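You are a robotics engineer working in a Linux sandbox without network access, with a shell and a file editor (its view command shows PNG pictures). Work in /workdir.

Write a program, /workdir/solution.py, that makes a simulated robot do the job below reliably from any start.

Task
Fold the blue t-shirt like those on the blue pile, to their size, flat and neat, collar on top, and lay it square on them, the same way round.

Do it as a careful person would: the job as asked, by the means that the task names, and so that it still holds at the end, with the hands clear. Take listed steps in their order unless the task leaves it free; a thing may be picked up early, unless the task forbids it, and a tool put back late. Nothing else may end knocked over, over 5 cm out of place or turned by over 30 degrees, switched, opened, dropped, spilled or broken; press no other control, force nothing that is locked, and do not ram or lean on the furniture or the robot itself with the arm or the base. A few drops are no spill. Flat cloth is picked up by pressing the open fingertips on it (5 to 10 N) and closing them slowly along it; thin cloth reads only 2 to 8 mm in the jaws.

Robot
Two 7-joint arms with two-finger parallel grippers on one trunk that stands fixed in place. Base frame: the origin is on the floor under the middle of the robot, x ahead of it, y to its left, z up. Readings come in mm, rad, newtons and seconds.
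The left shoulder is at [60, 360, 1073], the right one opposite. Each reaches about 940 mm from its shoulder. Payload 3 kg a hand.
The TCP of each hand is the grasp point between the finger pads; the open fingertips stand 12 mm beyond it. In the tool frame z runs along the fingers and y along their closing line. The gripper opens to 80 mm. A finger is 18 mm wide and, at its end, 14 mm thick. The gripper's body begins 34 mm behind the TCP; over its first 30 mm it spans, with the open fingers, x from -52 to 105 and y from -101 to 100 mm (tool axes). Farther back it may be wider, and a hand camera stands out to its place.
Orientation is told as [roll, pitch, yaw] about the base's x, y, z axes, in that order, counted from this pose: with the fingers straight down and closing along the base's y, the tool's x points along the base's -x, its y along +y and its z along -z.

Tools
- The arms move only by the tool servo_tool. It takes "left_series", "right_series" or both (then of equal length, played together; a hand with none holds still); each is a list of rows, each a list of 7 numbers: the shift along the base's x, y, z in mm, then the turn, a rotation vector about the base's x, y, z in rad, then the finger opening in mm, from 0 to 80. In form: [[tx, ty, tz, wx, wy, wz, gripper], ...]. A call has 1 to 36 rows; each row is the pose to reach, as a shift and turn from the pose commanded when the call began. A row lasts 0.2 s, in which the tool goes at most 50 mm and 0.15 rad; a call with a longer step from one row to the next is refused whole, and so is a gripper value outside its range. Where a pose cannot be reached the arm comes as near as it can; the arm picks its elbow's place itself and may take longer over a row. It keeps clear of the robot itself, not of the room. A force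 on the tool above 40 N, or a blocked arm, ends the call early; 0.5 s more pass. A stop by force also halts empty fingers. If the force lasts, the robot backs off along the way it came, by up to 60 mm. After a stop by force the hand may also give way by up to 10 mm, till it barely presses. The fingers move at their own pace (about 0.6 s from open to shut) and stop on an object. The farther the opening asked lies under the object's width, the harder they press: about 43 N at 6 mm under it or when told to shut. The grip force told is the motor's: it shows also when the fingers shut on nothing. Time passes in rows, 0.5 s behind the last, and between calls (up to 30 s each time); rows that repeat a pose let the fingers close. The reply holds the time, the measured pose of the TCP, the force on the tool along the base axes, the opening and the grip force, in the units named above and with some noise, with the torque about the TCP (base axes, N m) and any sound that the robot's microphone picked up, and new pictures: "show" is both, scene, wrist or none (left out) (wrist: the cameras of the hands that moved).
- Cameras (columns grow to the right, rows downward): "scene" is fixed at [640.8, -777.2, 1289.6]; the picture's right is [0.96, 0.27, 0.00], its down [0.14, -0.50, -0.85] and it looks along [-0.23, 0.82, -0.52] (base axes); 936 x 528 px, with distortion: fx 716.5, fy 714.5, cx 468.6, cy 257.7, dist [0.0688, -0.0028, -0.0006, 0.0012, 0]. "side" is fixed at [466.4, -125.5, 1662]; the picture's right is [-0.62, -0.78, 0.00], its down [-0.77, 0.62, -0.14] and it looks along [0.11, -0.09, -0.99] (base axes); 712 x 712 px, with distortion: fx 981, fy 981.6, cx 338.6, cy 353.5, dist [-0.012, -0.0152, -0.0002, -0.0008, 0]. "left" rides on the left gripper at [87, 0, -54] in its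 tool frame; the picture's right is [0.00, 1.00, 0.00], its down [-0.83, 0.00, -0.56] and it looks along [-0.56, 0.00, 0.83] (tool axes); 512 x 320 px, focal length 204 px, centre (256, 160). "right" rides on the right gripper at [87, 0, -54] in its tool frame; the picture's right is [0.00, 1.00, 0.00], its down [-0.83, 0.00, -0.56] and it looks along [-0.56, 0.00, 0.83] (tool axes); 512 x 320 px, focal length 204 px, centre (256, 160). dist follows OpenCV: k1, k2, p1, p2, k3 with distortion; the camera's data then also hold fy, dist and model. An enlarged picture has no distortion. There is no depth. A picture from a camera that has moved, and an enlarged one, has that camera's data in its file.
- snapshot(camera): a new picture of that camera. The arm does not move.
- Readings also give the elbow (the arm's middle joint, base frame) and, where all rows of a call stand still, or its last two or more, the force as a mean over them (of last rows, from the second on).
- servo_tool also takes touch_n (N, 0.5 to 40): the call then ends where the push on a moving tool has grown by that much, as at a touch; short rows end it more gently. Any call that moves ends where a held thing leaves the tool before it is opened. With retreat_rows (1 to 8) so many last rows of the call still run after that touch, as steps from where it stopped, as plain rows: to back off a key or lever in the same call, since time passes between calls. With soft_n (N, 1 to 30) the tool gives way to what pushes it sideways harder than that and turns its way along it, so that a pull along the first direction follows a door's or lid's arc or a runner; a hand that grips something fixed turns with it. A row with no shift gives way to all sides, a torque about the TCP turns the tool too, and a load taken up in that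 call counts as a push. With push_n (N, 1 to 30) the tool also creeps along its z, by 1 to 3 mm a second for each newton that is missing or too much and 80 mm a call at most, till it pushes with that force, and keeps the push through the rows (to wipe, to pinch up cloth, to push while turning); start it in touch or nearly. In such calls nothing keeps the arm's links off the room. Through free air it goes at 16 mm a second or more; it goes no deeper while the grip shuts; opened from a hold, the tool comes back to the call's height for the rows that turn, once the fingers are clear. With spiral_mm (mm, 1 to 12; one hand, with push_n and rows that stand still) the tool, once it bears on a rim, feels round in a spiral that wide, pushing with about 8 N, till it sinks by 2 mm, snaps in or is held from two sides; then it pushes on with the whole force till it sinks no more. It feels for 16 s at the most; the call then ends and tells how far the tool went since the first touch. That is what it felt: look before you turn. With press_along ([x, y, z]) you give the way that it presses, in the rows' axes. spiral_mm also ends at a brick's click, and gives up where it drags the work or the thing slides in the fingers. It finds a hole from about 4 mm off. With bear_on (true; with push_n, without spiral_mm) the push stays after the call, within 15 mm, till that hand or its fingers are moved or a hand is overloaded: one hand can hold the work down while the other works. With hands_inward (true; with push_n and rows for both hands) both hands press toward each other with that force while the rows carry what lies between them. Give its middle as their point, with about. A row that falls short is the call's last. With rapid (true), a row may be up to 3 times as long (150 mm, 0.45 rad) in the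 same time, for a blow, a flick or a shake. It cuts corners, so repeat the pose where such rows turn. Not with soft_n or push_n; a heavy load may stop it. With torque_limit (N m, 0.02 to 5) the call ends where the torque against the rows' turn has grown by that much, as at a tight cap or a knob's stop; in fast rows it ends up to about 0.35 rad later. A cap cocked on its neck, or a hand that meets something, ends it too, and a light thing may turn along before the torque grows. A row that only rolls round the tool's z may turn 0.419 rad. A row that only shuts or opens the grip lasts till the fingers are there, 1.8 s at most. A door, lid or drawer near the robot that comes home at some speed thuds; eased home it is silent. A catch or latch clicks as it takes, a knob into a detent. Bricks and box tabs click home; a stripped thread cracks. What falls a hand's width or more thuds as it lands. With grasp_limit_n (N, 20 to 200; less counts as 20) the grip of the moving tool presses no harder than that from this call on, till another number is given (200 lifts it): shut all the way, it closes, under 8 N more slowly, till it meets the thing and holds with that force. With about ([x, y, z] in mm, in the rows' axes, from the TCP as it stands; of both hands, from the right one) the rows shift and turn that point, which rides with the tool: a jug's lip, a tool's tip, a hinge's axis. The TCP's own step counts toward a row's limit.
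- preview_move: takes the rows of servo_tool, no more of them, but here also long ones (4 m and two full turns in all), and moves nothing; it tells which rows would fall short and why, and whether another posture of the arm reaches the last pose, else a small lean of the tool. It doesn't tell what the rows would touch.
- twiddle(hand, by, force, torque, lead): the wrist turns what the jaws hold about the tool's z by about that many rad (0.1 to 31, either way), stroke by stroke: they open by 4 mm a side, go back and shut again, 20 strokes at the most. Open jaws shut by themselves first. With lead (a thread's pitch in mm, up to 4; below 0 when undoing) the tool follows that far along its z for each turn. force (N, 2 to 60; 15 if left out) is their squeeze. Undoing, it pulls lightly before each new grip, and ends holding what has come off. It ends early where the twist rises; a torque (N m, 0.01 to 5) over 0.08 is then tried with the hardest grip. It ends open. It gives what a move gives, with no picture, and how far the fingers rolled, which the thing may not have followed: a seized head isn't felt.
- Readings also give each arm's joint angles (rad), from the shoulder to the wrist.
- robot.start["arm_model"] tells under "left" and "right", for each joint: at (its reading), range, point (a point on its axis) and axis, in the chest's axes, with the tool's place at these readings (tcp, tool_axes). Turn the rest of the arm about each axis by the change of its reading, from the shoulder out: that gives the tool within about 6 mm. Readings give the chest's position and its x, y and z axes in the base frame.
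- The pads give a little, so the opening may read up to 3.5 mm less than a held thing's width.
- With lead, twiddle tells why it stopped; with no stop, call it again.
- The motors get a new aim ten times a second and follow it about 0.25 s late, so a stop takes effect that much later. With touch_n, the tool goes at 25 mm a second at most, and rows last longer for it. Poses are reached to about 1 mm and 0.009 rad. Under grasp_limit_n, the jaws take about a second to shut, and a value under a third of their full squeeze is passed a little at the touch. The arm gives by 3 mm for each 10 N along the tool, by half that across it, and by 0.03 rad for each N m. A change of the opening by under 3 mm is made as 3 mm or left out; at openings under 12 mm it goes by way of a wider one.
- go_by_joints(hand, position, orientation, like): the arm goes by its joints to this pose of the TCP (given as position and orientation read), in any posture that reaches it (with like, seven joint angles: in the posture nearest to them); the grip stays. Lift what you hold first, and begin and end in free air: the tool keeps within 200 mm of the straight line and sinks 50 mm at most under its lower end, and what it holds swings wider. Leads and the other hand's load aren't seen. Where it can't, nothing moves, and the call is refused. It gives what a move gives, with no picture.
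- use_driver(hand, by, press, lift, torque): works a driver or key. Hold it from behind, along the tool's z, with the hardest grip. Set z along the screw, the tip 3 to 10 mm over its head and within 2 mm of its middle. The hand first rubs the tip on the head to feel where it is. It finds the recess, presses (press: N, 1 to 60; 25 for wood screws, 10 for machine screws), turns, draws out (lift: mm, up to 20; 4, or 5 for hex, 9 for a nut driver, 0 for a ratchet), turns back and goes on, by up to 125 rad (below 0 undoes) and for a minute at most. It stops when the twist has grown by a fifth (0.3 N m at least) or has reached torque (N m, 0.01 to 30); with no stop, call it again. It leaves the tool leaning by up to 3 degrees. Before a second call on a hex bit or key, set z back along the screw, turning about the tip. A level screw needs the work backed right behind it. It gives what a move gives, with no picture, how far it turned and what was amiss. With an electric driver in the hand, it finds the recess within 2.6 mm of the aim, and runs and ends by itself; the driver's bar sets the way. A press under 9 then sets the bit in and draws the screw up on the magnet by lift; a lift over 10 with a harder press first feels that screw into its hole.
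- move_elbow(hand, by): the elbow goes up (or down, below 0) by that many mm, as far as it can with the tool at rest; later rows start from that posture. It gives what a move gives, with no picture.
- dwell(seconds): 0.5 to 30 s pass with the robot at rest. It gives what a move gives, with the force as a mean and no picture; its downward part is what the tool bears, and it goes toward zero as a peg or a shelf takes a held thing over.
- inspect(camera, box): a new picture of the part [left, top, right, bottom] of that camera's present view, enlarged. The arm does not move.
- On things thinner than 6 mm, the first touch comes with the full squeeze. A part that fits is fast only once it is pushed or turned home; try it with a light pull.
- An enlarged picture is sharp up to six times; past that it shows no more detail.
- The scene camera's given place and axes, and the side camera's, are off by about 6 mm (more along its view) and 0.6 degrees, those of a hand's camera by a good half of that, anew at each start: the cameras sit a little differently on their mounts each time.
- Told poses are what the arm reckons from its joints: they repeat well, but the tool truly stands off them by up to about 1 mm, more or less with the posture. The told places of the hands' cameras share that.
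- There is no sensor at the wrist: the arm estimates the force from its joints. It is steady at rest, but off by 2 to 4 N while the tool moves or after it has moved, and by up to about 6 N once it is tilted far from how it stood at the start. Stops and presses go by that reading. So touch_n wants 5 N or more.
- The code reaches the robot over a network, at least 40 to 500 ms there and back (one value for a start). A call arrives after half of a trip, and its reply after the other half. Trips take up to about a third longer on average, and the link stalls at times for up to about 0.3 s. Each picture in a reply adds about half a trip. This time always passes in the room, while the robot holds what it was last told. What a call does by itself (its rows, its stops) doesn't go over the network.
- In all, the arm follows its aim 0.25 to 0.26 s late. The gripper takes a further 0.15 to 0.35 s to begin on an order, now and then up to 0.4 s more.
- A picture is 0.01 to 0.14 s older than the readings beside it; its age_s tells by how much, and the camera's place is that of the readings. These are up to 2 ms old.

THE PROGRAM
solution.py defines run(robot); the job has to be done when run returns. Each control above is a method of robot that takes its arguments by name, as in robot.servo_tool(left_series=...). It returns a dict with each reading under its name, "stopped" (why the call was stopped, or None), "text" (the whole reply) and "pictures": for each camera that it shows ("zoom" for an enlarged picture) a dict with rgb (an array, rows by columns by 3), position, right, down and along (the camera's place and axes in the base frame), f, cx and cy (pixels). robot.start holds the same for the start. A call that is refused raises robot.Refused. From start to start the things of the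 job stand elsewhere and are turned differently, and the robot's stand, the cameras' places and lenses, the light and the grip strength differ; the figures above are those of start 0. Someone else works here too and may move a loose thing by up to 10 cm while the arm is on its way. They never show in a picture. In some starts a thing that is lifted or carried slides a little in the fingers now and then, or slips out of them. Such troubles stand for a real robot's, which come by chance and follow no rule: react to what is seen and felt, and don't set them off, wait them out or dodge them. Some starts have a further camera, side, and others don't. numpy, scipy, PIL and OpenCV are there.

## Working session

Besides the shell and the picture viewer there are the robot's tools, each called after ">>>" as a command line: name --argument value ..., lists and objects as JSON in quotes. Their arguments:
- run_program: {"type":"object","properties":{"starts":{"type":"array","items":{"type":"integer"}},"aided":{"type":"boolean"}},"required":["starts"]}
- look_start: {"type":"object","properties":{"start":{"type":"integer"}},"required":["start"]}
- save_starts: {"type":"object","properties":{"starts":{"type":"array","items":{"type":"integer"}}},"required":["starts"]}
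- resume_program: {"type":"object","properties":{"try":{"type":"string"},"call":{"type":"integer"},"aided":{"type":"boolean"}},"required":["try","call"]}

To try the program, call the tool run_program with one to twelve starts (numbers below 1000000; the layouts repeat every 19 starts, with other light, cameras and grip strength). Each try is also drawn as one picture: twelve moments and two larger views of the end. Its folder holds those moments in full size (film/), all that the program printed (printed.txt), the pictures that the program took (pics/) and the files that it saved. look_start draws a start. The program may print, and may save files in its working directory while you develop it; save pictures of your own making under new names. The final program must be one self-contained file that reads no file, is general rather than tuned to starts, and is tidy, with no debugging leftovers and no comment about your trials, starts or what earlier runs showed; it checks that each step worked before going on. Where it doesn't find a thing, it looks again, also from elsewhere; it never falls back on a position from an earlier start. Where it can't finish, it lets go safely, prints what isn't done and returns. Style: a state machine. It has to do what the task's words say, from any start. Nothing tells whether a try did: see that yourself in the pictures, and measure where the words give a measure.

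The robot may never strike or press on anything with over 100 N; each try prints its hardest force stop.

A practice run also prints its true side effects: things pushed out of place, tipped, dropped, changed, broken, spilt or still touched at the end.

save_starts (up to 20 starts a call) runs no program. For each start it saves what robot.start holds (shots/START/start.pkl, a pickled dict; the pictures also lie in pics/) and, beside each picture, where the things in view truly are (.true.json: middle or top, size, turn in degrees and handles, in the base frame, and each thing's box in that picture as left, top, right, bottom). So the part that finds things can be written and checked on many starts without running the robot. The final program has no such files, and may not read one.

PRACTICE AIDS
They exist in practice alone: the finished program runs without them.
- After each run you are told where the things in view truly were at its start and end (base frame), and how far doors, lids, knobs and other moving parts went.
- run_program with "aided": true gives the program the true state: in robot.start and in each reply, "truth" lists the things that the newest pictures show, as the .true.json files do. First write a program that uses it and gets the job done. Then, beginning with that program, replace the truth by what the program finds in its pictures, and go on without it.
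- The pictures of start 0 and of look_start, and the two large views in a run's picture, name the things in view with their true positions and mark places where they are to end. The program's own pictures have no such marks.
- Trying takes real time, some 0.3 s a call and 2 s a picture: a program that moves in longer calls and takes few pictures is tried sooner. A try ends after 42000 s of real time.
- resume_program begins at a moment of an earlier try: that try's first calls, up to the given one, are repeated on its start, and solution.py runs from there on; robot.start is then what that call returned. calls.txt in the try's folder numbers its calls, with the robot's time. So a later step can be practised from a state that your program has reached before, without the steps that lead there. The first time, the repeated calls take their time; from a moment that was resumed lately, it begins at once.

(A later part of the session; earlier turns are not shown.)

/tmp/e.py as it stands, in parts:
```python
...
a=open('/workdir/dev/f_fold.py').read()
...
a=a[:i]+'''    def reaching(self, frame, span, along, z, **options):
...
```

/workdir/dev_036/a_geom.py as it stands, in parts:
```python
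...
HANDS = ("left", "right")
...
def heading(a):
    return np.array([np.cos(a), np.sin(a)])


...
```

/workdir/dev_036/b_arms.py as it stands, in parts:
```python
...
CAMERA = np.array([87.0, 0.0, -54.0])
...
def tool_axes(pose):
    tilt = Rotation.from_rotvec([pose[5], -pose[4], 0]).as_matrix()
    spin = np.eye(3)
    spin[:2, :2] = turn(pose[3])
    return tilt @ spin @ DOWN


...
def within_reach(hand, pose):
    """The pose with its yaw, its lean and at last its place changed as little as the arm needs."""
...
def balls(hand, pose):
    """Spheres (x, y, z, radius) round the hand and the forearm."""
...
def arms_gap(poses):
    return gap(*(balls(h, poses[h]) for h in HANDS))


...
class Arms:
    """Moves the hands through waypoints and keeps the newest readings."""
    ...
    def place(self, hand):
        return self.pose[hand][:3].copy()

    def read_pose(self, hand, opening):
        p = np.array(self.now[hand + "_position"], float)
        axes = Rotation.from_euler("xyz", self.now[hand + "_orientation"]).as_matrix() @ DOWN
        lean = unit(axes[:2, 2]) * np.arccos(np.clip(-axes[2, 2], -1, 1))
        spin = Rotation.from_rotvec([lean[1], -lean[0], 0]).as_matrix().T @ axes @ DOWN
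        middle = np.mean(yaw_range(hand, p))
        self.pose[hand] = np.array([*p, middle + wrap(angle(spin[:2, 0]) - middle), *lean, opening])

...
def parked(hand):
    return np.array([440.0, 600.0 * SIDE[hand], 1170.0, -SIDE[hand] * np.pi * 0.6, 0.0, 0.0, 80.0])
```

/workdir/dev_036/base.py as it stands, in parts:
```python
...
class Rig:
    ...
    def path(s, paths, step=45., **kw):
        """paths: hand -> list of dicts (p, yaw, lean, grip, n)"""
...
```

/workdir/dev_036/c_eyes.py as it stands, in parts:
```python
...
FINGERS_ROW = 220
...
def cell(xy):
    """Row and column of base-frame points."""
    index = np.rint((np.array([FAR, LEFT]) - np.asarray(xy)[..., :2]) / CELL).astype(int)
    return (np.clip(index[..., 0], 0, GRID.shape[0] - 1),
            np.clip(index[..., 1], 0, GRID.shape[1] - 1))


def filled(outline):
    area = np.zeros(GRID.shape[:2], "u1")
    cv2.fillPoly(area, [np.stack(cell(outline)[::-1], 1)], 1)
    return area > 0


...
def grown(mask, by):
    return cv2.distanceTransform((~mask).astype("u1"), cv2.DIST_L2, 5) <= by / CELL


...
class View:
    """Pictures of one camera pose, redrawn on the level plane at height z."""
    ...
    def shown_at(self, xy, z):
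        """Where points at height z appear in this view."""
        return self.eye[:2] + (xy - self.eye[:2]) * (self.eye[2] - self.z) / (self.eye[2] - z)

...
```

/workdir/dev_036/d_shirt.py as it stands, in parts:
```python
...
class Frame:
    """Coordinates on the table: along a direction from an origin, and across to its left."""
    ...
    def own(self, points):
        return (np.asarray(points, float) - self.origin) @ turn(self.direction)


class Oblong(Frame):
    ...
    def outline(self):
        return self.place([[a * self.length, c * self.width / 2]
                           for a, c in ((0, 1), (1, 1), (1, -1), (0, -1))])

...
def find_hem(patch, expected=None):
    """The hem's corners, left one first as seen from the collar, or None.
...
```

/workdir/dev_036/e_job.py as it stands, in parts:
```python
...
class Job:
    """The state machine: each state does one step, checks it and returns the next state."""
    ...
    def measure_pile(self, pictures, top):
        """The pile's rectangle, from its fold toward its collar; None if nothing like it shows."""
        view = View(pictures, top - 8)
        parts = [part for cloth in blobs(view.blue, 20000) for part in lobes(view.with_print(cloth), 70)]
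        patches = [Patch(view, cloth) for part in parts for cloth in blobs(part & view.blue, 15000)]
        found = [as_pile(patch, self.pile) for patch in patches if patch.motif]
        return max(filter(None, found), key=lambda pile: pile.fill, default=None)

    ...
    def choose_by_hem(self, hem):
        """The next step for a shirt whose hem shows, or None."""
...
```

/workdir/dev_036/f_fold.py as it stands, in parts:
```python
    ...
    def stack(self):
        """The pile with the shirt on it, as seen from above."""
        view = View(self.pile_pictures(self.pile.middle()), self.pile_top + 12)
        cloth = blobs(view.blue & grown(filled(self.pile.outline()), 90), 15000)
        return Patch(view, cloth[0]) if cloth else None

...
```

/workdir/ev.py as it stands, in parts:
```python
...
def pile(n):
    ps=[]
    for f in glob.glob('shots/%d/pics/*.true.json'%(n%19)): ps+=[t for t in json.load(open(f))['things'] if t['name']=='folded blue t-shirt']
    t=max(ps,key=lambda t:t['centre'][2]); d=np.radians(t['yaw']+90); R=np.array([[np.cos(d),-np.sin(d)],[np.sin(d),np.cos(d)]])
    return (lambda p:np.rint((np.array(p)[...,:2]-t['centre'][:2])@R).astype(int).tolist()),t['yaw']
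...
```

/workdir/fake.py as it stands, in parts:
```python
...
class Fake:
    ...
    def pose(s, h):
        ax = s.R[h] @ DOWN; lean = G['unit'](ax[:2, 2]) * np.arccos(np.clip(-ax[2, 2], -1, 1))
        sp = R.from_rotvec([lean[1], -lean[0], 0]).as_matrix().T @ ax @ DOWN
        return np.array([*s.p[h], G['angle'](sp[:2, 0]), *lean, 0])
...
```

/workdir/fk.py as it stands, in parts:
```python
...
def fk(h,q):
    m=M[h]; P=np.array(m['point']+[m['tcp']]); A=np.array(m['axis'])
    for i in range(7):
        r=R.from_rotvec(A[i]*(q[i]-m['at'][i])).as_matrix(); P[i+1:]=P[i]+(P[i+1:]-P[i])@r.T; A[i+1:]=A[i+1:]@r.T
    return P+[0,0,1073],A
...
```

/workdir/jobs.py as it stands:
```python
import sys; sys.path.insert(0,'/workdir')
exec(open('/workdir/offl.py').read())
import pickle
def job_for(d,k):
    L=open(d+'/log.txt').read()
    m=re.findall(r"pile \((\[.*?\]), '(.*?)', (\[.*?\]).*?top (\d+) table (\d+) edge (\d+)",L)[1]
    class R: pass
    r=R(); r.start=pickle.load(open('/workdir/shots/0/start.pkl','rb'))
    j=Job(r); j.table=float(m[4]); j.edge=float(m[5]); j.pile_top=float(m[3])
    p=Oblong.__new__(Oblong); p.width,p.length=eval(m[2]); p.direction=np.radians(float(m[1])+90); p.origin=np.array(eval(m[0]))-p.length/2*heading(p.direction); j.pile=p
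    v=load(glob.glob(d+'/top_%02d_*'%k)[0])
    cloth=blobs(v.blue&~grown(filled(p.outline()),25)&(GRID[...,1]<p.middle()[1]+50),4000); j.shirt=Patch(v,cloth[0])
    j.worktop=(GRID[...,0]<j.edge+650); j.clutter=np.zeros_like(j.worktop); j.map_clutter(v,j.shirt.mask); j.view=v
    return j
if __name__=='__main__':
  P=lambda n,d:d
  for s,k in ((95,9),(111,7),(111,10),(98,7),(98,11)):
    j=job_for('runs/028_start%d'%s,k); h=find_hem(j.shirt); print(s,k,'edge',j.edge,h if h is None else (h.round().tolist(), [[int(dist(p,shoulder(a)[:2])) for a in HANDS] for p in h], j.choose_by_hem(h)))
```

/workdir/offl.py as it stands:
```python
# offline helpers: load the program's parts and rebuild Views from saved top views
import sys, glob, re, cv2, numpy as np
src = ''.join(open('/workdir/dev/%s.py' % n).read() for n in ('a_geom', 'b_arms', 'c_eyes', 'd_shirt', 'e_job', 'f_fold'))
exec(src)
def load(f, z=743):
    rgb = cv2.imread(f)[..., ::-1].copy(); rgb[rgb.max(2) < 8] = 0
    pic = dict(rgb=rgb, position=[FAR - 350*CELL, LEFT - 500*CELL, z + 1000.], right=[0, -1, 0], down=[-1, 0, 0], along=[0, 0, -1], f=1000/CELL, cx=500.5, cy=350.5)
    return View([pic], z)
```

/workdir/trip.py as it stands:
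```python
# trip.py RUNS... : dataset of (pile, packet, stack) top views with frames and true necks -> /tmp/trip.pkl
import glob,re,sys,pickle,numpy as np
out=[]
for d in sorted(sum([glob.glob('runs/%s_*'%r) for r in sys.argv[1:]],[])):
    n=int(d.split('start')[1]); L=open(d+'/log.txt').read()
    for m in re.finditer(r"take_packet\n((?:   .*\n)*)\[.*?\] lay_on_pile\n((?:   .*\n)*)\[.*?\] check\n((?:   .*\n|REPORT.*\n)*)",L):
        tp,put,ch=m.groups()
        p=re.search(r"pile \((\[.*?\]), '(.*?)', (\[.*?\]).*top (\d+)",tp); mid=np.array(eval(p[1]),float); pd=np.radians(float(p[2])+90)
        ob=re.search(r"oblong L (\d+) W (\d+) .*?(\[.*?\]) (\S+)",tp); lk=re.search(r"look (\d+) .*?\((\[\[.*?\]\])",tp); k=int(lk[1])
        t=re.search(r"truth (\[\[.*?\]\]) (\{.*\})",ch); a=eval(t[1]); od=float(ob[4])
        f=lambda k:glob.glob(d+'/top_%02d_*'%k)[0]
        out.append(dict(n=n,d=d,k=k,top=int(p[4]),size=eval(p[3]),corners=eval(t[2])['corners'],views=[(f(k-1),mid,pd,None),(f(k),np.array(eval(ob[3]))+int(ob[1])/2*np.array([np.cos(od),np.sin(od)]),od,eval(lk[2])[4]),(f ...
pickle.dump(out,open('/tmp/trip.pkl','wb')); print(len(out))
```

```bash
cd /workdir; cat fk.py; cat fake.py; cat > /tmp/g.py <<'E'
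exec(open('/workdir/jobs.py').read().split("if __name__")[0])
j=job_for('runs/036_start148',9); a=j.arms
def setp(l,lo,r,ro):
    a.now={**a.now,'left_position':l,'left_orientation':lo,'right_position':r,'right_orientation':ro}
    for h in HANDS: a.read_pose(h,80)
    print({h:a.pose[h].round(2).tolist() for h in HANDS}, arms_gap(a.pose)); 
    A,B=(balls(h,a.pose[h]) for h in HANDS); d=np.linalg.norm(A[:,None,:3]-B[None,:,:3],axis=2)-A[:,None,3]-B[None,:,3]; i,k=np.unravel_index(d.argmin(),d.shape); print('  ',i,k,A[i].round(),B[k].round(),'elbows',A[-1].round(),B[-1].round())
setp([315.8,228.4,936.7],[0.026,0.241,-0.389],[518.8,106.8,932.5],[0.014,0.112,-3.068])
setp([278.0,250.0,932.6],[0.054,0.438,-0.354],[526.2,111.8,918.8],[0.005,0.096,-3.07])
j.arms.pose['left']=parked('left'); pose=np.array([0,0,0,np.pi,.55,0,80]); pose[:3]=np.array([430,-20,1320])-tool_axes(pose)@CAMERA; j.arms.pose['right']=pose
h=find_hem(j.shirt); j.choose_by_hem(h); print({k:v.round(2) for k,v in j.grip.items()}, arms_gap(j.grip))
for dz in (0,40,65,85,110,145):
    P={k:within_reach(k,v+dz*np.eye(7)[2]) for k,v in j.grip.items()}; print(dz,P['left'].round(2),arms_gap(P), arms_gap({k:v+dz*np.eye(7)[2] for k,v in j.grip.items()}))
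E
python3 /tmp/g.py
```

```text
import pickle,numpy as np
from scipy.spatial.transform import Rotation as R
M=pickle.load(open('/workdir/shots/0/start.pkl','rb'))['arm_model']
def fk(h,q):
    m=M[h]; P=np.array(m['point']+[m['tcp']]); A=np.array(m['axis'])
    for i in range(7):
        r=R.from_rotvec(A[i]*(q[i]-m['at'][i])).as_matrix(); P[i+1:]=P[i]+(P[i+1:]-P[i])@r.T; A[i+1:]=A[i+1:]@r.T
    return P+[0,0,1073],A
if __name__=='__main__':
    l=[x for x in open('runs/031_start131/log.txt') if 'left_position' in x][0]; d=eval(l.strip().split('} {')[0]+'}')
    for ql,qr in ((d['left_joint angles'],d['right_joint angles']),([0.6, 0.8, -0.5, 1.7, 0.1, -0.3, -1.1],[0.7, 1.1, -0.3, 1.0, 0.4, -0.0, -1.5]),([1.1, 0.9, -1.0, 1.9, 0.3, -0.2, -0.8],[0.6, 1.1, 0.0, 0.8, 0.8, 0.1, -2.2]),([0.4, 0.5, 0.1, 2.1, 0.3, 0.4, -1.3],[0.3, 0.5, 0.2, 2.2, 0.3, 0.4, -1.4])):
        (a,A),(b,B)=fk('left',ql),fk('right',qr)
        for k,n in ((3,'elbow'),(5,'wrist'),(6,'j7'),(7,'tcp')): print(n,a[k].round(),b[k].round(),round(np.linalg.norm(a[k]-b[k])))
        print(A[5].round(2),B[5].round(2)); print()
# kinematic stand-in: python3 fake.py RUNDIR view numbers...   (views are shown in turn after each pinch)
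import sys, glob, os, pickle, cv2, numpy as np
from scipy.spatial.transform import Rotation as R
D = os.path.abspath(sys.argv[1]); seq = [int(a) for a in sys.argv[2:]]
os.makedirs('/tmp/fk', exist_ok=True); os.chdir('/tmp/fk'); os.system('rm -f /tmp/fk/*')
G = {}; exec(open('/workdir/solution.py').read(), G)
DOWN = np.diag([-1., 1, -1])
class Fake:
    class Refused(Exception): pass
    def __init__(s):
        s.p = {'left': np.array([478., 82, 1003]), 'right': np.array([375., -393, 1009])}; s.R = {h: np.eye(3) for h in s.p}; s.g = {h: 80. for h in s.p}
        s.t = 0; s.k = 0; s.mingap = 999; s.start = s.reply()
    def pose(s, h):
        ax = s.R[h] @ DOWN; lean = G['unit'](ax[:2, 2]) * np.arccos(np.clip(-ax[2, 2], -1, 1))
        sp = R.from_rotvec([lean[1], -lean[0], 0]).as_matrix().T @ ax @ DOWN
        return np.array([*s.p[h], G['angle'](sp[:2, 0]), *lean, 0])
    def reply(s, stopped=None):
        r = dict(time_s=s.t, stopped=stopped, text='', pictures={})
        for h in s.p:
            r[h+'_position'] = s.p[h].tolist(); r[h+'_orientation'] = R.from_matrix(s.R[h]).as_euler('xyz').tolist(); r[h+'_grip_width'] = max(s.g[h], 3.)
            r[h+'_elbow'] = G['balls'](h, s.pose(h))[-1, :3]; r[h+'_joint angles'] = [0]*7; r[h+'_contact_force'] = [0, 0, 0]
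        return r
    def servo_tool(s, show=None, touch_n=None, push_n=None, rapid=False, **kw):
        ser = {h: np.array(kw[h+'_series']) for h in s.p if h+'_series' in kw}; p0 = dict(s.p); R0 = dict(s.R); m = 3 if rapid else 1
        if push_n: s.k = min(s.k+1, len(seq)-1)
        for h, a in ser.items():
            assert len(a) <= 36
            st = np.linalg.norm(np.diff(np.vstack([[0]*3, a[:, :3]]), axis=0), axis=1).max(); assert st <= 50*m, ('step', st)
            rs = R.from_rotvec(np.vstack([[0]*3, a[:, 3:6]])); assert (rs[1:]*rs[:-1].inv()).magnitude().max() <= .15*m, 'turn'
        for k in range(len(next(iter(ser.values())))):
            s.t += .2
            for h, a in ser.items():
                s.p[h] = p0[h] + a[k, :3]; s.R[h] = R.from_rotvec(a[k, 3:6]).as_matrix() @ R0[h]; s.g[h] = a[k, 6]
                st = G['stretch'](h, s.pose(h))
                if not 255 < st < 712: G['LOG']('   ?? reach', h, s.p[h].round(), round(st))
            gp = G['gap'](*(G['balls'](h, s.pose(h)) for h in s.p))
            if gp < 10: G['LOG']('   ?? gap', round(gp), s.p['left'].round(), s.p['right'].round())
            if touch_n:
                for h in ser:
                    fl = 753 + (16 if G['CUR']['state'] in ('find_pile', 'check', 'lay_again') else 0)
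                    if s.p[h][2] < fl: s.p[h][2] = fl; return s.reply('touch')
                if len(ser) == 2 and np.linalg.norm(s.p['left']-s.p['right']) > float(os.environ.get('SPAN', 500)): return s.reply('touch')
        s.t += .7
        return s.reply()
    def pic(s, cam, box, zoom):
        ax = s.R[cam] @ DOWN; pos = s.p[cam] + ax @ [87, 0, -54]; rt = ax @ [0, 1, 0]; dn = ax @ [-.83, 0, -.56]; al = ax @ [-.56, 0, .83]
        dn /= np.linalg.norm(dn); al /= np.linalg.norm(al)
        f = 204*zoom; cx = (256-box[0])*zoom; cy = (160-box[1])*zoom
        u, v = np.meshgrid(np.arange((box[2]-box[0])*zoom)+.5, np.arange((box[3]-box[1])*zoom)+.5)
        ray = al + ((u-cx)/f)[..., None]*rt + ((v-cy)/f)[..., None]*dn; P = pos + ray*((743-pos[2])/np.minimum(ray[..., 2:], -1e-3))
        im = cv2.imread(glob.glob(D+'/top_%02d_*' % seq[s.k])[0])[..., ::-1].copy(); im[im.max(2) < 8] = 120
        return dict(rgb=cv2.remap(im, ((600-P[..., 1])/1.5).astype('f4'), ((1150-P[..., 0])/1.5).astype('f4'), 1, borderValue=(120,)*3), position=pos, right=rt, down=dn, along=al, f=f, cx=cx, cy=cy)
    def snapshot(s, camera): return {**s.reply(), 'pictures': {camera: s.pic(camera, [0, 0, 512, 320], 1)}}
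    def inspect(s, camera, box): return {**s.reply(), 'pictures': {'zoom': s.pic(camera, box, 3)}}
    def move_elbow(s, **k): return s.reply()
G['MOST_LIFTS'] = len(seq); J = G['Job']; fs = J.find_spot; spots = []
def spy(s, fp, *a):
    f = fs(s, fp, *a); spots.append((G['CUR']['state'], f.place(fp))); return f
J.find_spot = spy
G['run'](Fake()); print(open('log.txt').read())
out = []
for name, pts in spots:
    im = cv2.imread(glob.glob(D+'/top_03_*')[0])
    for r, c in zip(*G['cell'](pts)): cv2.circle(im, (int(c), int(r)), 4, (0, 0, 255), -1)
    cv2.putText(im, name, (150, 150), 0, 1.2, (255, 255, 255), 2); out.append(cv2.resize(im[100:660, 100:900], (330, 231), interpolation=cv2.INTER_AREA))
pickle.dump(out, open('/tmp/spots_%s.pkl' % os.path.basename(D), 'wb'))
{'left': [315.8, 228.4, 936.7, -0.39, -0.21, 0.12, 80.0], 'right': [518.8, 106.8, 932.5, 3.21, 0.11, -0.01, 80.0]} 48.25835685538445
   6 6 [ 361.  204. 1145.   58.] [ 495.  108. 1146.   58.] elbows [   4.  389. 1394.   92.] [ 202. -207. 1324.   92.]
{'left': [278.0, 250.0, 932.6, -0.37, -0.39, 0.2, 80.0], 'right': [526.2, 111.8, 918.8, 3.21, 0.1, 0.0, 80.0]} 59.06542571940358
   6 6 [ 359.  208. 1127.   58.] [ 506.  111. 1133.   58.] elbows [   6.  388. 1394.   92.] [ 212. -200. 1314.   92.]
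{'left': array([267.68,  87.95, 754.  ,  -1.63,  -0.  ,  -0.  ,  40.  ]), 'right': array([ 2.5539e+02, -1.3613e+02,  7.5400e+02,  1.1200e+00, -9.0000e-02,
       -1.8000e-01,  4.0000e+01])} 69.720275150113
0 [267.68  87.95 754.    -1.63   0.     0.    40.  ] 69.720275150113 69.720275150113
40 [ 2.6768e+02  8.7950e+01  7.9400e+02 -1.6300e+00 -1.0000e-02  1.0000e-02
  4.0000e+01] 61.96105255771795 69.720275150113
65 [ 2.6768e+02  8.7950e+01  8.1900e+02 -1.6300e+00 -2.0000e-02  3.0000e-02
  4.0000e+01] 53.69137615386009 69.72027515011297
85 [ 2.6768e+02  8.7950e+01  8.3900e+02 -1.6300e+00 -3.0000e-02  4.0000e-02
  4.0000e+01] 50.456269952958735 69.72027515011297
110 [ 2.6768e+02  8.7950e+01  8.6400e+02 -1.6300e+00 -4.0000e-02  5.0000e-02
  4.0000e+01] 48.680202242896485 69.72027515011297
145 [ 2.6768e+02  8.7950e+01  8.9900e+02 -1.6300e+00 -2.0000e-02  3.0000e-02
  4.0000e+01] 55.161366511822564 69.72027515011297
```

```bash
cd /workdir; cat > /tmp/g2.py <<'E'
import sys; sys.path.insert(0,'/workdir')
from fk import *
import glob,re
exec(open('/workdir/offl.py').read())
class Rb: start=pickle.load(open('/workdir/shots/0/start.pkl','rb'))
a=Arms(Rb); seen=set()
def seg(p,q,r,s):
    t=np.linspace(0,1,25)[:,None]; return np.linalg.norm((p+(q-p)*t)[:,None]-(r+(s-r)*t)[None],axis=2).min()
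for f in sorted(glob.glob('/workdir/runs/*/log.txt')):
    L=open(f).read().split('\n')
    for i,l in enumerate(L[:-1]):
        if 'would meet' in l and 'left_position' in L[i+1]:
            d=eval(L[i+1].strip().split('} {')[0]+'}'); key=(f,tuple(np.round(np.array(d['left_position']+d['right_position'])/15)))
            if key in seen: continue
            seen.add(key); a.now=d
            for h in HANDS: a.read_pose(h,80)
            (p,A),(q,B)=fk('left',d['left_joint angles']),fk('right',d['right_joint angles'])
            S=lambda p:[(p[3],p[5]),(p[5],p[6]),(p[6],p[7])]
            print(f.split('/')[-2],l.split('!!')[1][:12],re.search(r'would meet ([^;]*)',l)[1],'gap %.0f'%arms_gap(a.pose),[[round(seg(*x,*y)) for y in S(q)] for x in S(p)],p[5].round(),p[6].round(),q[5].round(),q[6].round())
E
python3 /tmp/g2.py
```

```text
027_start88  #134 left h the other arm gap 39 [[262, 306, 387], [166, 187, 278], [166, 184, 272]] [ 462.   79. 1051.] [537.   4. 962.] [ 688. -107.  961.] [809. -46. 934.]
027_start88  #136 left h the other arm gap 36 [[264, 308, 386], [168, 190, 279], [168, 187, 274]] [ 466.   76. 1057.] [539.  -0. 967.] [ 692. -111.  967.] [813. -47. 942.]
027_start91  #181 left h the other arm gap 61 [[248, 248, 300], [219, 203, 210], [220, 203, 210]] [ 272.  224. 1153.] [ 338.  209. 1032.] [ 439.   42. 1131.] [ 518.   99. 1033.]
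027_start91  #183 left h the other arm gap 65 [[245, 247, 306], [223, 213, 223], [225, 213, 223]] [ 282.  227. 1149.] [ 335.  218. 1022.] [ 452.   52. 1117.] [ 529.  107. 1016.]
027_start91  #188 left h the other arm gap 63 [[246, 247, 301], [217, 202, 210], [218, 202, 210]] [ 272.  217. 1155.] [ 339.  202. 1034.] [ 441.   38. 1136.] [ 520.   95. 1036.]
028_start111  #46 left ha the other arm gap 93 [[227, 443, 570], [202, 319, 440], [202, 275, 378]] [ 366. -176. 1353.] [ 442. -260. 1274.] [ 452. -507. 1073.] [ 519. -565.  966.]
030_start115  #45 left ha the other arm gap 77 [[253, 261, 328], [201, 198, 225], [201, 198, 225]] [ 320.   95. 1078.] [374.  24. 971.] [ 476. -115. 1073.] [562. -98. 966.]
030_start126  #193 right  the other arm gap 44 [[304, 219, 219], [302, 200, 199], [319, 206, 204]] [ 624.  -14. 1296.] [ 723. -109. 1277.] [ 470. -250. 1412.] [ 553. -221. 1304.]
030_start128  #62 left ha the other arm gap 46 [[237, 238, 290], [214, 197, 203], [217, 197, 203]] [ 268.  196. 1152.] [ 334.  199. 1030.] [ 448.   42. 1128.] [ 515.  109. 1027.]
030_start131  #78 right h the other arm gap 30 [[319, 225, 224], [321, 217, 216], [346, 231, 229]] [ 632.  -67. 1039.] [ 714. -175. 1011.] [ 411. -273. 1147.] [ 496. -245. 1041.]
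034_start149  #38 left ha the other arm gap 83 [[227, 434, 560], [204, 313, 432], [204, 270, 369]] [ 363. -198. 1349.] [ 443. -281. 1272.] [ 449. -522. 1073.] [ 519. -577.  966.]
034_start149  #64 left ha the other arm gap 83 [[226, 433, 560], [202, 311, 431], [202, 268, 367]] [ 362. -189. 1349.] [ 442. -272. 1272.] [ 451. -510. 1072.] [ 521. -564.  965.]
036_start144  #81 left ha the other arm gap 96 [[311, 353, 443], [237, 243, 315], [230, 229, 257]] [ 465.  -91. 1217.] [ 527. -197. 1151.] [ 447. -412. 1071.] [ 528. -451.  965.]
036_start148  #98 left ha the other arm gap 48 [[234, 235, 287], [214, 198, 203], [218, 198, 203]] [ 275.  220. 1158.] [ 337.  217. 1034.] [ 432.   47. 1131.] [ 507.  107. 1032.]
036_start148  #100 left h the other arm gap 59 [[238, 240, 298], [228, 225, 233], [238, 225, 233]] [ 277.  223. 1156.] [ 315.  230. 1023.] [ 442.   53. 1119.] [ 517.  112. 1019.]
```

```bash
cd /workdir; cat /tmp/t.py; grep -v move_elbow runs/036_start169/log.txt | head -14 | cut -c1-200; ls runs/036_start169/pics | grep png | head -24 | tr '\n' ' '
```

```text
exec(open('/workdir/offl.py').read())
import json,pickle,os
def pic(f):
    j=json.load(open(f[:-4]+'.json')); im=cv2.imread(f)[...,::-1].copy(); j['rgb']=im if 'zoom' in f else im[:FINGERS_ROW]; return j
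def groups(d):
    fs=sorted(glob.glob(d+'/pics/*.png')); return [[pic(g) for g in fs[i:i+3]] for i in range(len(fs)-2) if 'zoom' not in fs[i] and 'zoom' in fs[i+1]]
class R: start=pickle.load(open('/workdir/shots/0/start.pkl','rb'))
j=Job(R); G=groups('runs/034_start142'); j.pile=j.measure_pile(G[1],779); print(j.pile.middle(),j.pile.direction)
for g in G[13:]:
    p=j.measure_pile(g,779); print(p and (p.middle().round(),round(p.direction,3),round(p.length),round(p.width)))
v=View(G[13],771); p=j.measure_pile(G[13],779); im=v.rgb[...,::-1].copy(); cv2.polylines(im,[np.stack(cell(p.outline())[::-1],1)],True,(0,0,255)); cv2.imwrite('v/a.jpg',cv2.resize(im[200:480,60:360],None,fx=2,fy=2))
for s in (135,136,138,139,140,143,145,147,149,150):
    G=groups('runs/034_start%d'%s); j=Job(R); j.pile=j.measure_pile(G[1],779); j.pile=j.measure_pile(G[-3],779); j.pile_top=779; j.pile_pictures=lambda n:G[-1]; st=j.stack(); print(s,j.flush_with_pile(st),j.collar_as_on_pile(st,j.pile))
[0/0 #0] survey
[26/24 #7] find_pile
   pile ([745, 126], '-81.5', [181, 219], '0.92') top 780 table 740 edge 429
   pile ([747, 126], '-81.1', [180, 221], '0.92') top 778 table 740 edge 429
[47/48 #18] assess
   look 3 area 30 gear None ([[583, -108, 743], [641, -87, 742], [660, -158, 741], [609, 28, 741], [687, -64, 742]], 0.22, 805.0)
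[54/53 #22] find_pile
   pile ([745, 126], '-81.7', [181, 219], '0.92') top 780 table 740 edge 429
   pile ([746, 126], '-81.6', [180, 222], '0.92') top 778 table 740 edge 429
[71/78 #33] assess
   look 6 area 30 gear None ([[583, -108, 743], [641, -87, 742], [660, -158, 741], [609, 28, 741], [687, -64, 742]], 0.22, 805.0)
[79/84 #37] find_pile
   pile ([745, 126], '-81.6', [181, 218], '0.92') top 780 table 740 edge 429
   pile ([746, 126], '-81.2', [180, 222], '0.92') top 777 table 740 edge 429
000_left.png 000_right.png 000_scene.png 000_side.png 003_right.png 005_right.png 012_left.png 013_zoom.png 015_zoom.png 017_left.png 018_zoom.png 019_zoom.png 028_right.png 029_zoom.png 030_zoom.png 033_left.png 034_zoom.png 035_zoom.png 037_left.png 038_zoom.png 040_zoom.png 048_right.png 049_zoom.png 050_zoom.png 
```

```bash
cd /workdir; cat > raw.py <<'E'
# helpers: rebuild picture groups from a run's pics/
exec(open('/workdir/offl.py').read())
import json,pickle,os
def pic(f):
    j=json.load(open(f[:-4]+'.json')); im=cv2.imread(f)[...,::-1].copy(); j['rgb']=im if 'zoom' in f else im[:FINGERS_ROW]; j['file']=f; return j
def groups(d,most=999):
    fs=sorted(glob.glob(d+'/pics/*.png'),key=lambda f:int(os.path.basename(f).split('_')[0])); return [[pic(g) for g in fs[i:i+3]] for i in [i for i in range(len(fs)-2) if 'zoom' not in fs[i] and 'zoom' in fs[i+1]][:most]]
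class R: start=pickle.load(open('/workdir/shots/0/start.pkl','rb'))
E
cat > /tmp/t2.py <<'E'
exec(open('/workdir/raw.py').read())
j=Job(R); G=groups('runs/036_start169',3); j.pile=j.measure_pile(G[1],778); v=View(G[2],743)
top=v.shown_at(j.pile.outline(),778); print(grown(v.blue|v.yellow|~v.seen,25)[filled(top)].mean())
im=v.rgb[...,::-1].copy(); cv2.polylines(im,[np.stack(cell(top)[::-1],1)],True,(0,0,255)); m=im.copy(); m[v.blue]=(255,0,0); m[v.yellow]=(0,255,255)
cv2.imwrite('v/a.jpg',np.hstack([im[120:480,150:650],m[120:480,150:650]]))
E
python3 /tmp/t2.py
```

```text
0.9487620357634112
```

View /workdir/v/a.jpg

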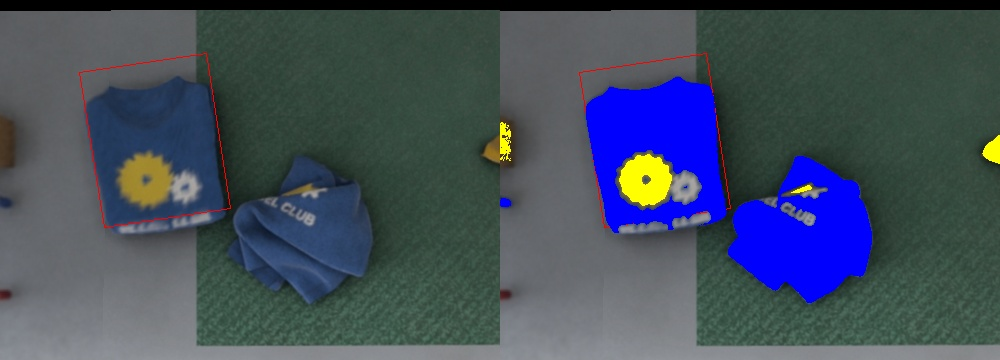

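```bash
cd /workdir; python3 - <<'E'
import glob,re,collections,numpy as np,ev
D=collections.defaultdict(dict); E=[]
for f in sorted(glob.glob('runs/0[23]*/log.txt')):
    n=int(f.split('start')[1].split('/')[0]); L=open(f).read(); m=re.findall(r"pile \((\[.*?\]), '(.*?)', (\[.*?\]).*?edge (\d+)",L)
    if len(m)>1: D[n%19][n]=int(m[1][3]); E.append(ev.pile(n)[0](eval(m[1][0]))+eval(m[1][2]))
for k in sorted(D): print(k,D[k])
E=np.array(E); print(E.mean(0),E.std(0),E.min(0),E.max(0))
E
cat runs/036_start169/pics/028_right.json; echo; cat runs/036_start169/pics/029_zoom.json
```

```text
0 {57: 441, 76: 435, 95: 444, 114: 440, 133: 440, 152: 436}
1 {58: 336, 96: 336, 115: 338, 134: 342}
2 {59: 384, 78: 390, 135: 387}
3 {79: 340, 98: 336, 117: 334, 136: 339}
4 {61: 394, 99: 388, 137: 388}
5 {119: 338, 138: 340}
6 {82: 285, 101: 417, 120: 280, 139: 291}
7 {64: 386, 83: 388, 102: 390, 140: 390}
8 {65: 336, 141: 340}
9 {66: 338, 104: 340, 123: 344, 142: 340, 161: 339}
10 {86: 440, 124: 438, 143: 435}
11 {68: 441, 144: 438}
12 {69: 484, 88: 492, 107: 490, 126: 494, 145: 483, 164: 489}
13 {146: 393}
14 {52: 242, 90: 242, 109: 238, 128: 237, 147: 240}
15 {72: 231, 91: 243, 110: 232, 129: 240, 148: 232}
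16 {73: 342, 92: 338, 111: 422, 130: 338, 149: 338, 168: 330}
17 {74: 434, 93: 440, 112: 444, 131: 435, 150: 442, 169: 429}
18 {94: 286, 151: 290}
[  0.67346939  -0.28571429 179.86734694 218.90816327] [2.9304019  2.62250854 1.5428423  2.37798892] [ -6  -8 176 213] [  9   7 183 224]
{"position": [548.7, -137.0, 1314.5], "right": [0.0004, -1.0, 0.001], "down": [-0.999, -0.0004, 0.0458], "along": [-0.0458, -0.001, -0.999], "f": 204.0, "cx": 256.0, "cy": 160.0, "age_s": 0.056}
{"position": [548.6, -137.3, 1314.6], "right": [-0.0001, -1.0, 0.0001], "down": [-0.999, 0.0001, 0.0458], "along": [-0.0458, -0.0001, -0.999], "f": 408.0, "cx": 256.0, "cy": 320.0, "age_s": 0.045}
```

```bash
cd /workdir; python3 trip.py 030 034 036 2>&1 | tail -1; cat > /tmp/col.py <<'E'
exec(open('/workdir/offl.py').read())
import pickle
D=pickle.load(open('/tmp/trip.pkl','rb'))
V=[(t['n'],k,load(t['views'][k][0]),Frame(t['views'][k][1],t['views'][k][2]),t['views'][k][3]) for t in D for k in (1,2)]
acc=[]
for n,k,v,f,neck in V:
    g=Frame(neck[:2],f.direction).place(np.moveaxis(np.mgrid[20:-90:-1,90:-90:-1],0,-1)); im=np.log(v.light[cell(g)]); acc.append(im-np.median(im))
m=np.hstack([np.median(acc[k::2],0) for k in (0,1)]); im=np.clip(128+m*400,0,255).astype('u1'); im=cv2.resize(im,None,fx=3,fy=3); im[::30,::6]=255; im[::6,::30]=255; cv2.imwrite('/workdir/v/a.jpg',im)
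pickle.dump([(n,k,v.light.astype('f4'),v.blue,f.origin,f.direction,neck) for n,k,v,f,neck in V],open('/tmp/col.pkl','wb'))
E
python3 /tmp/col.py
```

```text
27
```

View /workdir/v/a.jpg

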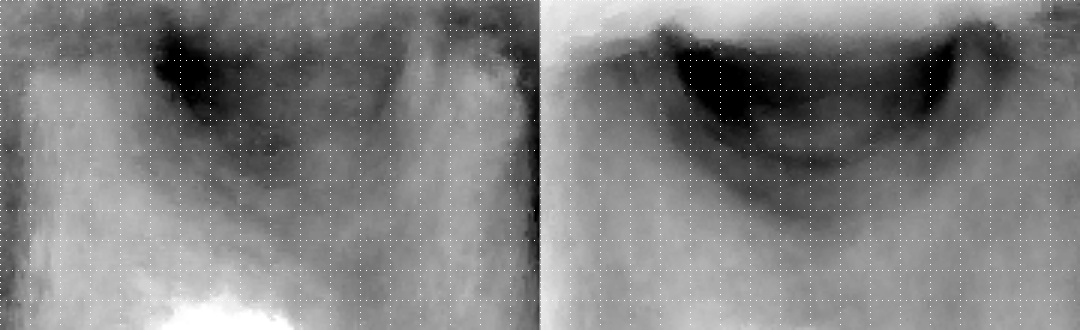

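```bash
cd /workdir; cat > /tmp/col2.py <<'E'
exec(open('/workdir/offl.py').read())
import pickle
V=pickle.load(open('/tmp/col.pkl','rb'))
def find_collar(light, frame, s, gain, radii):
    rays = heading(np.linspace(1.75, 2 * np.pi - 1.75, 30)).T
    necks = np.mgrid[-40:25:2, -50:51:2].reshape(2, -1).T
    shade = np.log(light)
    steps = [shade[cell(frame.place(necks[:, None] + rays * (size + s)))] - shade[cell(frame.place(necks[:, None] + rays * (size - s)))] for size in np.array(radii)]
    fit = np.tanh(gain * np.hstack(steps)).mean(1)
    return necks[np.argmax(fit)], fit.max()
for s,gain,radii in ((4,15,[[36,48],[56,66]]),(6,12,[[36,48],[56,66]]),(13,8,[[46,57]]),(10,10,[[42,54]]),(8,10,[[38,50],[54,64]])):
  for kk in (1,2):
    out=[]
    for n,k,light,blue,o,d,neck in V:
        if k!=kk: continue
        f=Frame(Frame(o,d).place([110,0]),d); p,fit=find_collar(light,f,s,gain,radii); out.append([*(p-f.own(neck[:2])),fit])
    out=np.array(out); print(s,kk,out.mean(0).round(1),out.std(0).round(1),out[:,1].round().astype(int).tolist(), out[:,2].min().round(2))
E
python3 /tmp/col2.py
```

```text
4 1 [2.9 3.4 0.6] [11.7 13.9  0.1] [2, -9, 2, 2, 7, 13, 4, 1, 24, 5, 11, 15, 54, -2, 1, 9, -12, 8, -5, -2, -4, -29, -1, 0, 7, -12, 2] 0.49
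4 2 [ 0.  -3.2  0.7] [7.6 6.7 0.1] [6, -25, -6, 10, -1, 0, -5, -2, -3, -4, -11, 5, 7, -10, -6, -2, -10, 0, -2, -7, -5, -4, -4, -3, -1, -8, 3] 0.43
6 1 [5.7 4.  0.7] [12.6 12.   0.1] [0, -9, 2, 2, -5, 11, 6, 1, 22, 7, 13, 13, 52, -2, -1, 13, -6, 0, -7, -2, -2, 11, -1, -4, -1, -10, 2] 0.54
6 2 [ 0.6 -3.   0.8] [7.8 6.4 0.1] [4, -27, -2, 0, -3, -2, -5, -2, -1, -4, -11, 5, 7, 2, -6, 0, -10, 2, -4, -7, -5, -2, -2, -3, 1, -10, 3] 0.47
13 1 [4.9 3.3 0.9] [14.7 13.2  0.1] [-12, -7, 6, -10, -7, 13, 2, -3, 22, 49, 11, 15, 6, 8, -5, 27, -12, 10, -3, 0, -2, -5, -1, -6, -3, -6, 0] 0.73
13 2 [-0.6 -2.1  0.9] [9.  8.1 0.1] [6, -25, -4, 10, -3, -2, -3, -2, -3, -10, -3, 9, 11, 2, -2, 4, -2, -2, -24, -3, -3, 2, 4, -3, -7, -8, 3] 0.58
10 1 [-0.8  3.4  0.9] [13.3 14.2  0.1] [16, -3, 14, -8, -5, 1, -4, 1, 26, 49, 7, 13, 12, 4, -3, 23, -20, 10, -13, -2, -2, -19, 7, -6, -1, -8, 2] 0.75
10 2 [-4.8 -0.3  0.9] [9.9 9.1 0.1] [2, 31, -4, 2, -3, -2, 3, 0, 7, -16, -7, 3, 13, -12, 0, 4, -2, -2, -20, 7, -3, 2, 0, -3, -3, -10, 3] 0.58
8 1 [ 5.1 -0.2  0.7] [13.7  9.   0.1] [-14, -9, 6, -8, -5, 7, 4, -5, 20, 1, 15, 13, 10, 8, -9, 13, -14, 0, -5, -2, -6, -1, -3, -6, -9, -10, 2] 0.47
8 2 [-2.4 -2.   0.8] [7.1 6.3 0.1] [4, -27, 0, 2, -3, -2, -3, -4, 7, -6, -1, 3, 7, -2, -6, 0, -2, 0, -2, -7, -5, 4, -2, -3, 1, -10, 3] 0.45
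```

```bash
cd /workdir; cat lay19.py ed.py; grep -A3 -h '\] lay_sideways' runs/03[046]_*/log.txt | grep -E 'spot|let go' | cut -c1-100 | paste - - | head -30; for f in $(grep -l lay_sideways runs/03[046]_*/log.txt); do echo $f $(grep -v move_elbow $f | grep -A9 '\] lay_sideways' | grep -E 'pinch' | cut -c1-140); done
```

```text
# lay19.py : hem spot and room beside the body in all layouts
exec(open('/workdir/jobs.py').read().split("if __name__")[0])
def all_jobs():
    D={}
    for d in sorted(glob.glob('/workdir/runs/0[123]*_start*')):
        if glob.glob(d+'/top_03_start.jpg') and len(re.findall(r"pile \(\[",open(d+'/log.txt').read()))>1: D[int(d.split('start')[1])%19]=d
    for n in sorted(D):
        j=job_for(D[n],3); g=GRID[blobs(ndi.binary_closing(j.view.green,iterations=3),60000)[0]]; low,high=np.percentile(g,[.2,99.8],axis=0); j.middle=(low+high)/2+[0,130]; j.arms.bound=j.edge+WORK_DEPTH
        yield n,D[n],j
if __name__=='__main__':
  for n,d,j in all_jobs():
    reaches=[(h,[SHIRT_LENGTH-17,HEM_SPAN/2*SIDE[h]],885) for h in HANDS]; row=[]
    for fp in (area_points(OUTLINE), np.vstack([area_points(OUTLINE),[[a,s*183] for a in range(300,420,20) for s in (1,-1)]])):
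        sp=j.find_spot(fp,reaches,np.linspace(-.4,.4,9),[[50,70],[50,-70]],NEAREST+160)
        row.append('%s %.1f room %s sleeve %s reach %s'%(sp.origin.round(),sp.direction,[int(min(j.room[cell(sp.place([a,s*161]))] for a in (360,380,400))) for s in (1,-1)],[int(j.room[cell(sp.place([135,s*195]))]) for s in (1,-1)],[int(dist(sp.place(p),shoulder(h)[:2])) for h,p,_ in reaches]))
    print(n,int(j.edge),' | '.join(row))
def sub(f, a, b):
    f = '/workdir/dev/%s.py' % f; s = open(f).read(); assert s.count(a) == 1, (f, a, s.count(a)); open(f, 'w').write(s.replace(a, b))
   spot [530, -40] -1.47	   let go {'l': ([672, -26, 765], 2.6), 'r': ([389, -55, 765], 3.3)}
   spot [520, -40] -1.47	   let go {'l': ([661, -26, 765], 2.6), 'r': ([388, -55, 765], 1.7)}
   spot [541, -124] -1.47	   let go {'l': ([682, -110, 764], 3.2), 'r': ([400, -139, 764], 2.8)}
   spot [520, -124] -1.47	   let go {'l': ([661, -110, 764], 2.2), 'r': ([384, -139, 764], 2.5)}
   spot [520, -93] -1.47	   let go {'l': ([661, -79, 764], 2.2), 'r': ([388, -107, 764], 2.4)}
   spot [520, 86] -1.47	   let go {'l': ([661, 100, 764], 1.9), 'r': ([394, 71, 764], 2.7)}
   spot [678, -51] -1.47	   spot [415, 117] -1.47
   let go {'l': ([556, 131, 764], 2.2), 'r': ([287, 103, 764], 3.4)}	   spot [614, -62] -1.47
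   spot [625, -62] -1.47	   let go {'r': ([485, -76, 764], 2.5), 'l': ([766, -47, 770], 2.9)}
   spot [625, -146] -1.47	   let go {'l': ([766, -131, 798], 3.1), 'r': ([490, -160, 764], 3.4)}
   spot [468, 54] -1.47	   let go {'r': ([341, 40, 765], 2.4), 'l': ([609, 68, 765], 2.4)}
   spot [572, -82] -1.47	   let go {'l': ([714, -68, 765], 2.4), 'r': ([440, -97, 765], 3.1)}
   spot [604, -198] -1.47	   let go {'l': ([745, -184, 775], 2.5), 'r': ([472, -212, 764], 3.1)}
   spot [636, -51] -1.47	   let go {'l': ([777, -37, 772], 3.4), 'r': ([494, -65, 764], 2.7)}
   spot [625, -62] -1.47	   let go {'l': ([766, -47, 770], 2.9), 'r': ([492, -76, 814], 2.5)}
   spot [625, -62] -1.47	   let go {'l': ([766, -47, 770], 2.9), 'r': ([492, -76, 814], 2.9)}
   spot [541, -40] -1.47	   let go {'l': ([682, -26, 762], 3.1), 'r': ([400, -55, 762], 2.7)}
   spot [520, 12] -1.47	   let go {'l': ([661, 26, 764], 1.6), 'r': ([390, -2, 764], 2.4)}
   spot [572, -20] -1.47	   let go {'l': ([714, -5, 764], 2.4), 'r': ([443, -34, 764], 2.8)}
   spot [572, -20] -1.47	   let go {'l': ([714, -5, 764], 2.1), 'r': ([443, -34, 764], 3.1)}
   spot [415, 106] -1.47	   let go {'l': ([556, 121, 764], 6.1), 'r': ([282, 92, 764], 4.1)}
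   spot [667, -62] -1.47	   let go {'l': ([808, -47, 789], 3.0), 'r': ([539, -76, 764], 3.0)}
runs/030_start115/log.txt pinch {'l': ([374, -51, 755], 2.6, [-1.5, 0.0, -0.0], 2.6), 'r': ([401, -288, 761], 2.0, [1.7, -0.0, 0.0], -0.1)} pinch {'l': ([372, -60, 757], 3.3, [0.1, 0.2, 0.0], 0.5), 'r': ([658, -16, 756], 3.0, [3.3, -0.0, -0.0], -0.2)}
runs/030_start117/log.txt pinch {'l': ([668, -75, 753], 2.5, [-2.7, -0.0, -0.0], 0.6), 'r': ([452, -179, 754], 2.5, [0.5, 0.0, 0.0], 0.2)} pinch {'l': ([379, -128, 758], 3.8, [0.1, 0.2, 0.0], 2.7), 'r': ([654, -106, 755], 5.5, [3.2, -0.2, -0.0], -0.2)}
runs/030_start119/log.txt pinch {'l': ([397, -81, 756], 2.9, [0.0, 0.2, 0.0], 0.4), 'r': ([659, -70, 756], 3.0, [3.2, -0.2, -0.0], -0.3)}
runs/030_start123/log.txt pinch {'l': ([396, 71, 757], 3.8, [0.1, 0.2, 0.0], 0.4), 'r': ([664, 88, 754], 2.9, [3.2, -0.0, -0.0], -0.1)}
runs/030_start126/log.txt
runs/030_start128/log.txt pinch {'l': ([279, 91, 756], 3.4, [0.2, 0.0, 0.0], 0.5), 'r': ([559, 135, 755], 7.3, [3.3, -0.0, -0.0], 0.0)}
runs/030_start131/log.txt pinch {'l': ([498, -73, 756], 3.4, [-3.4, 0.6, -0.1], 2.5), 'r': ([769, -31, 756], 4.0, [3.3, -0.0, -0.0], -0.3)}
runs/034_start133/log.txt pinch {'l': ([493, -151, 755], 4.0, [-3.1, 0.6, 0.0], 0.2), 'r': ([783, -132, 756], 7.4, [3.2, -0.0, -0.0], -0.2)}
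runs/034_start139/log.txt pinch {'l': ([356, 26, 757], 6.3, [0.1, 0.2, 0.0], 0.4), 'r': ([610, 64, 757], 5.9, [3.3, -0.2, -0.0], 0.1)}
runs/034_start140/log.txt pinch {'l': ([429, -97, 757], 4.0, [-3.0, 0.4, 0.0], 0.3), 'r': ([711, -64, 755], 6.6, [3.3, -0.0, -0.0], -0.1)}
runs/034_start149/log.txt pinch {'l': ([471, -202, 758], 7.0, [-3.1, 0.6, 0.0], 0.1), 'r': ([750, -178, 754], 5.6, [3.2, -0.0, -0.0], -0.1)}
runs/034_start150/log.txt pinch {'l': ([504, -48, 757], 2.9, [-3.0, 0.7, 0.1], 2.5), 'r': ([772, -8, 755], 3.2, [3.3, 0.2, 0.0], -0.2)} pinch {'l': ([775, -50, 757], 3.0, [-3.4, 0.2, -0.1], 0.2), 'r': ([487, -77, 756], 3.2, [1.3, 0.1, 0.2], 0.2)} pinch {'l': ([485, -73, 757], 3.4, [-1.5, 0.0, -0.2], 0.3), 'r': ([764, -42, 756], 3.2, [2.1, -0.1, 0.2], -0.2)}
runs/036_start134/log.txt pinch {'l': ([419, -33, 757], 2.0, [-3.0, 0.4, 0.0], 2.5), 'r': ([679, -2, 752], 6.1, [3.3, -0.0, -0.0], -0.1)}
runs/036_start141/log.txt pinch {'l': ([392, -1, 756], 5.6, [0.1, 0.2, 0.0], 2.8), 'r': ([604, 12, 757], 2.8, [2.8, -0.2, 0.1], -0.3)}
runs/036_start146/log.txt pinch {'l': ([447, -22, 757], 7.0, [-3.1, 0.4, 0.0], 0.3), 'r': ([715, -6, 754], 2.8, [3.2, -0.0, -0.0], -0.2)} pinch {'l': ([461, -8, 757], 6.6, [-3.1, 0.4, 0.0], 2.6), 'r': ([727, 3, 754], 6.6, [3.2, -0.0, -0.0], -0.2)}
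runs/036_start148/log.txt
runs/036_start164/log.txt pinch {'l': ([537, -76, 757], 6.9, [-3.3, 0.7, -0.1], 2.6), 'r': ([808, -20, 756], 3.3, [3.3, 0.2, 0.0], -0.2)}
```

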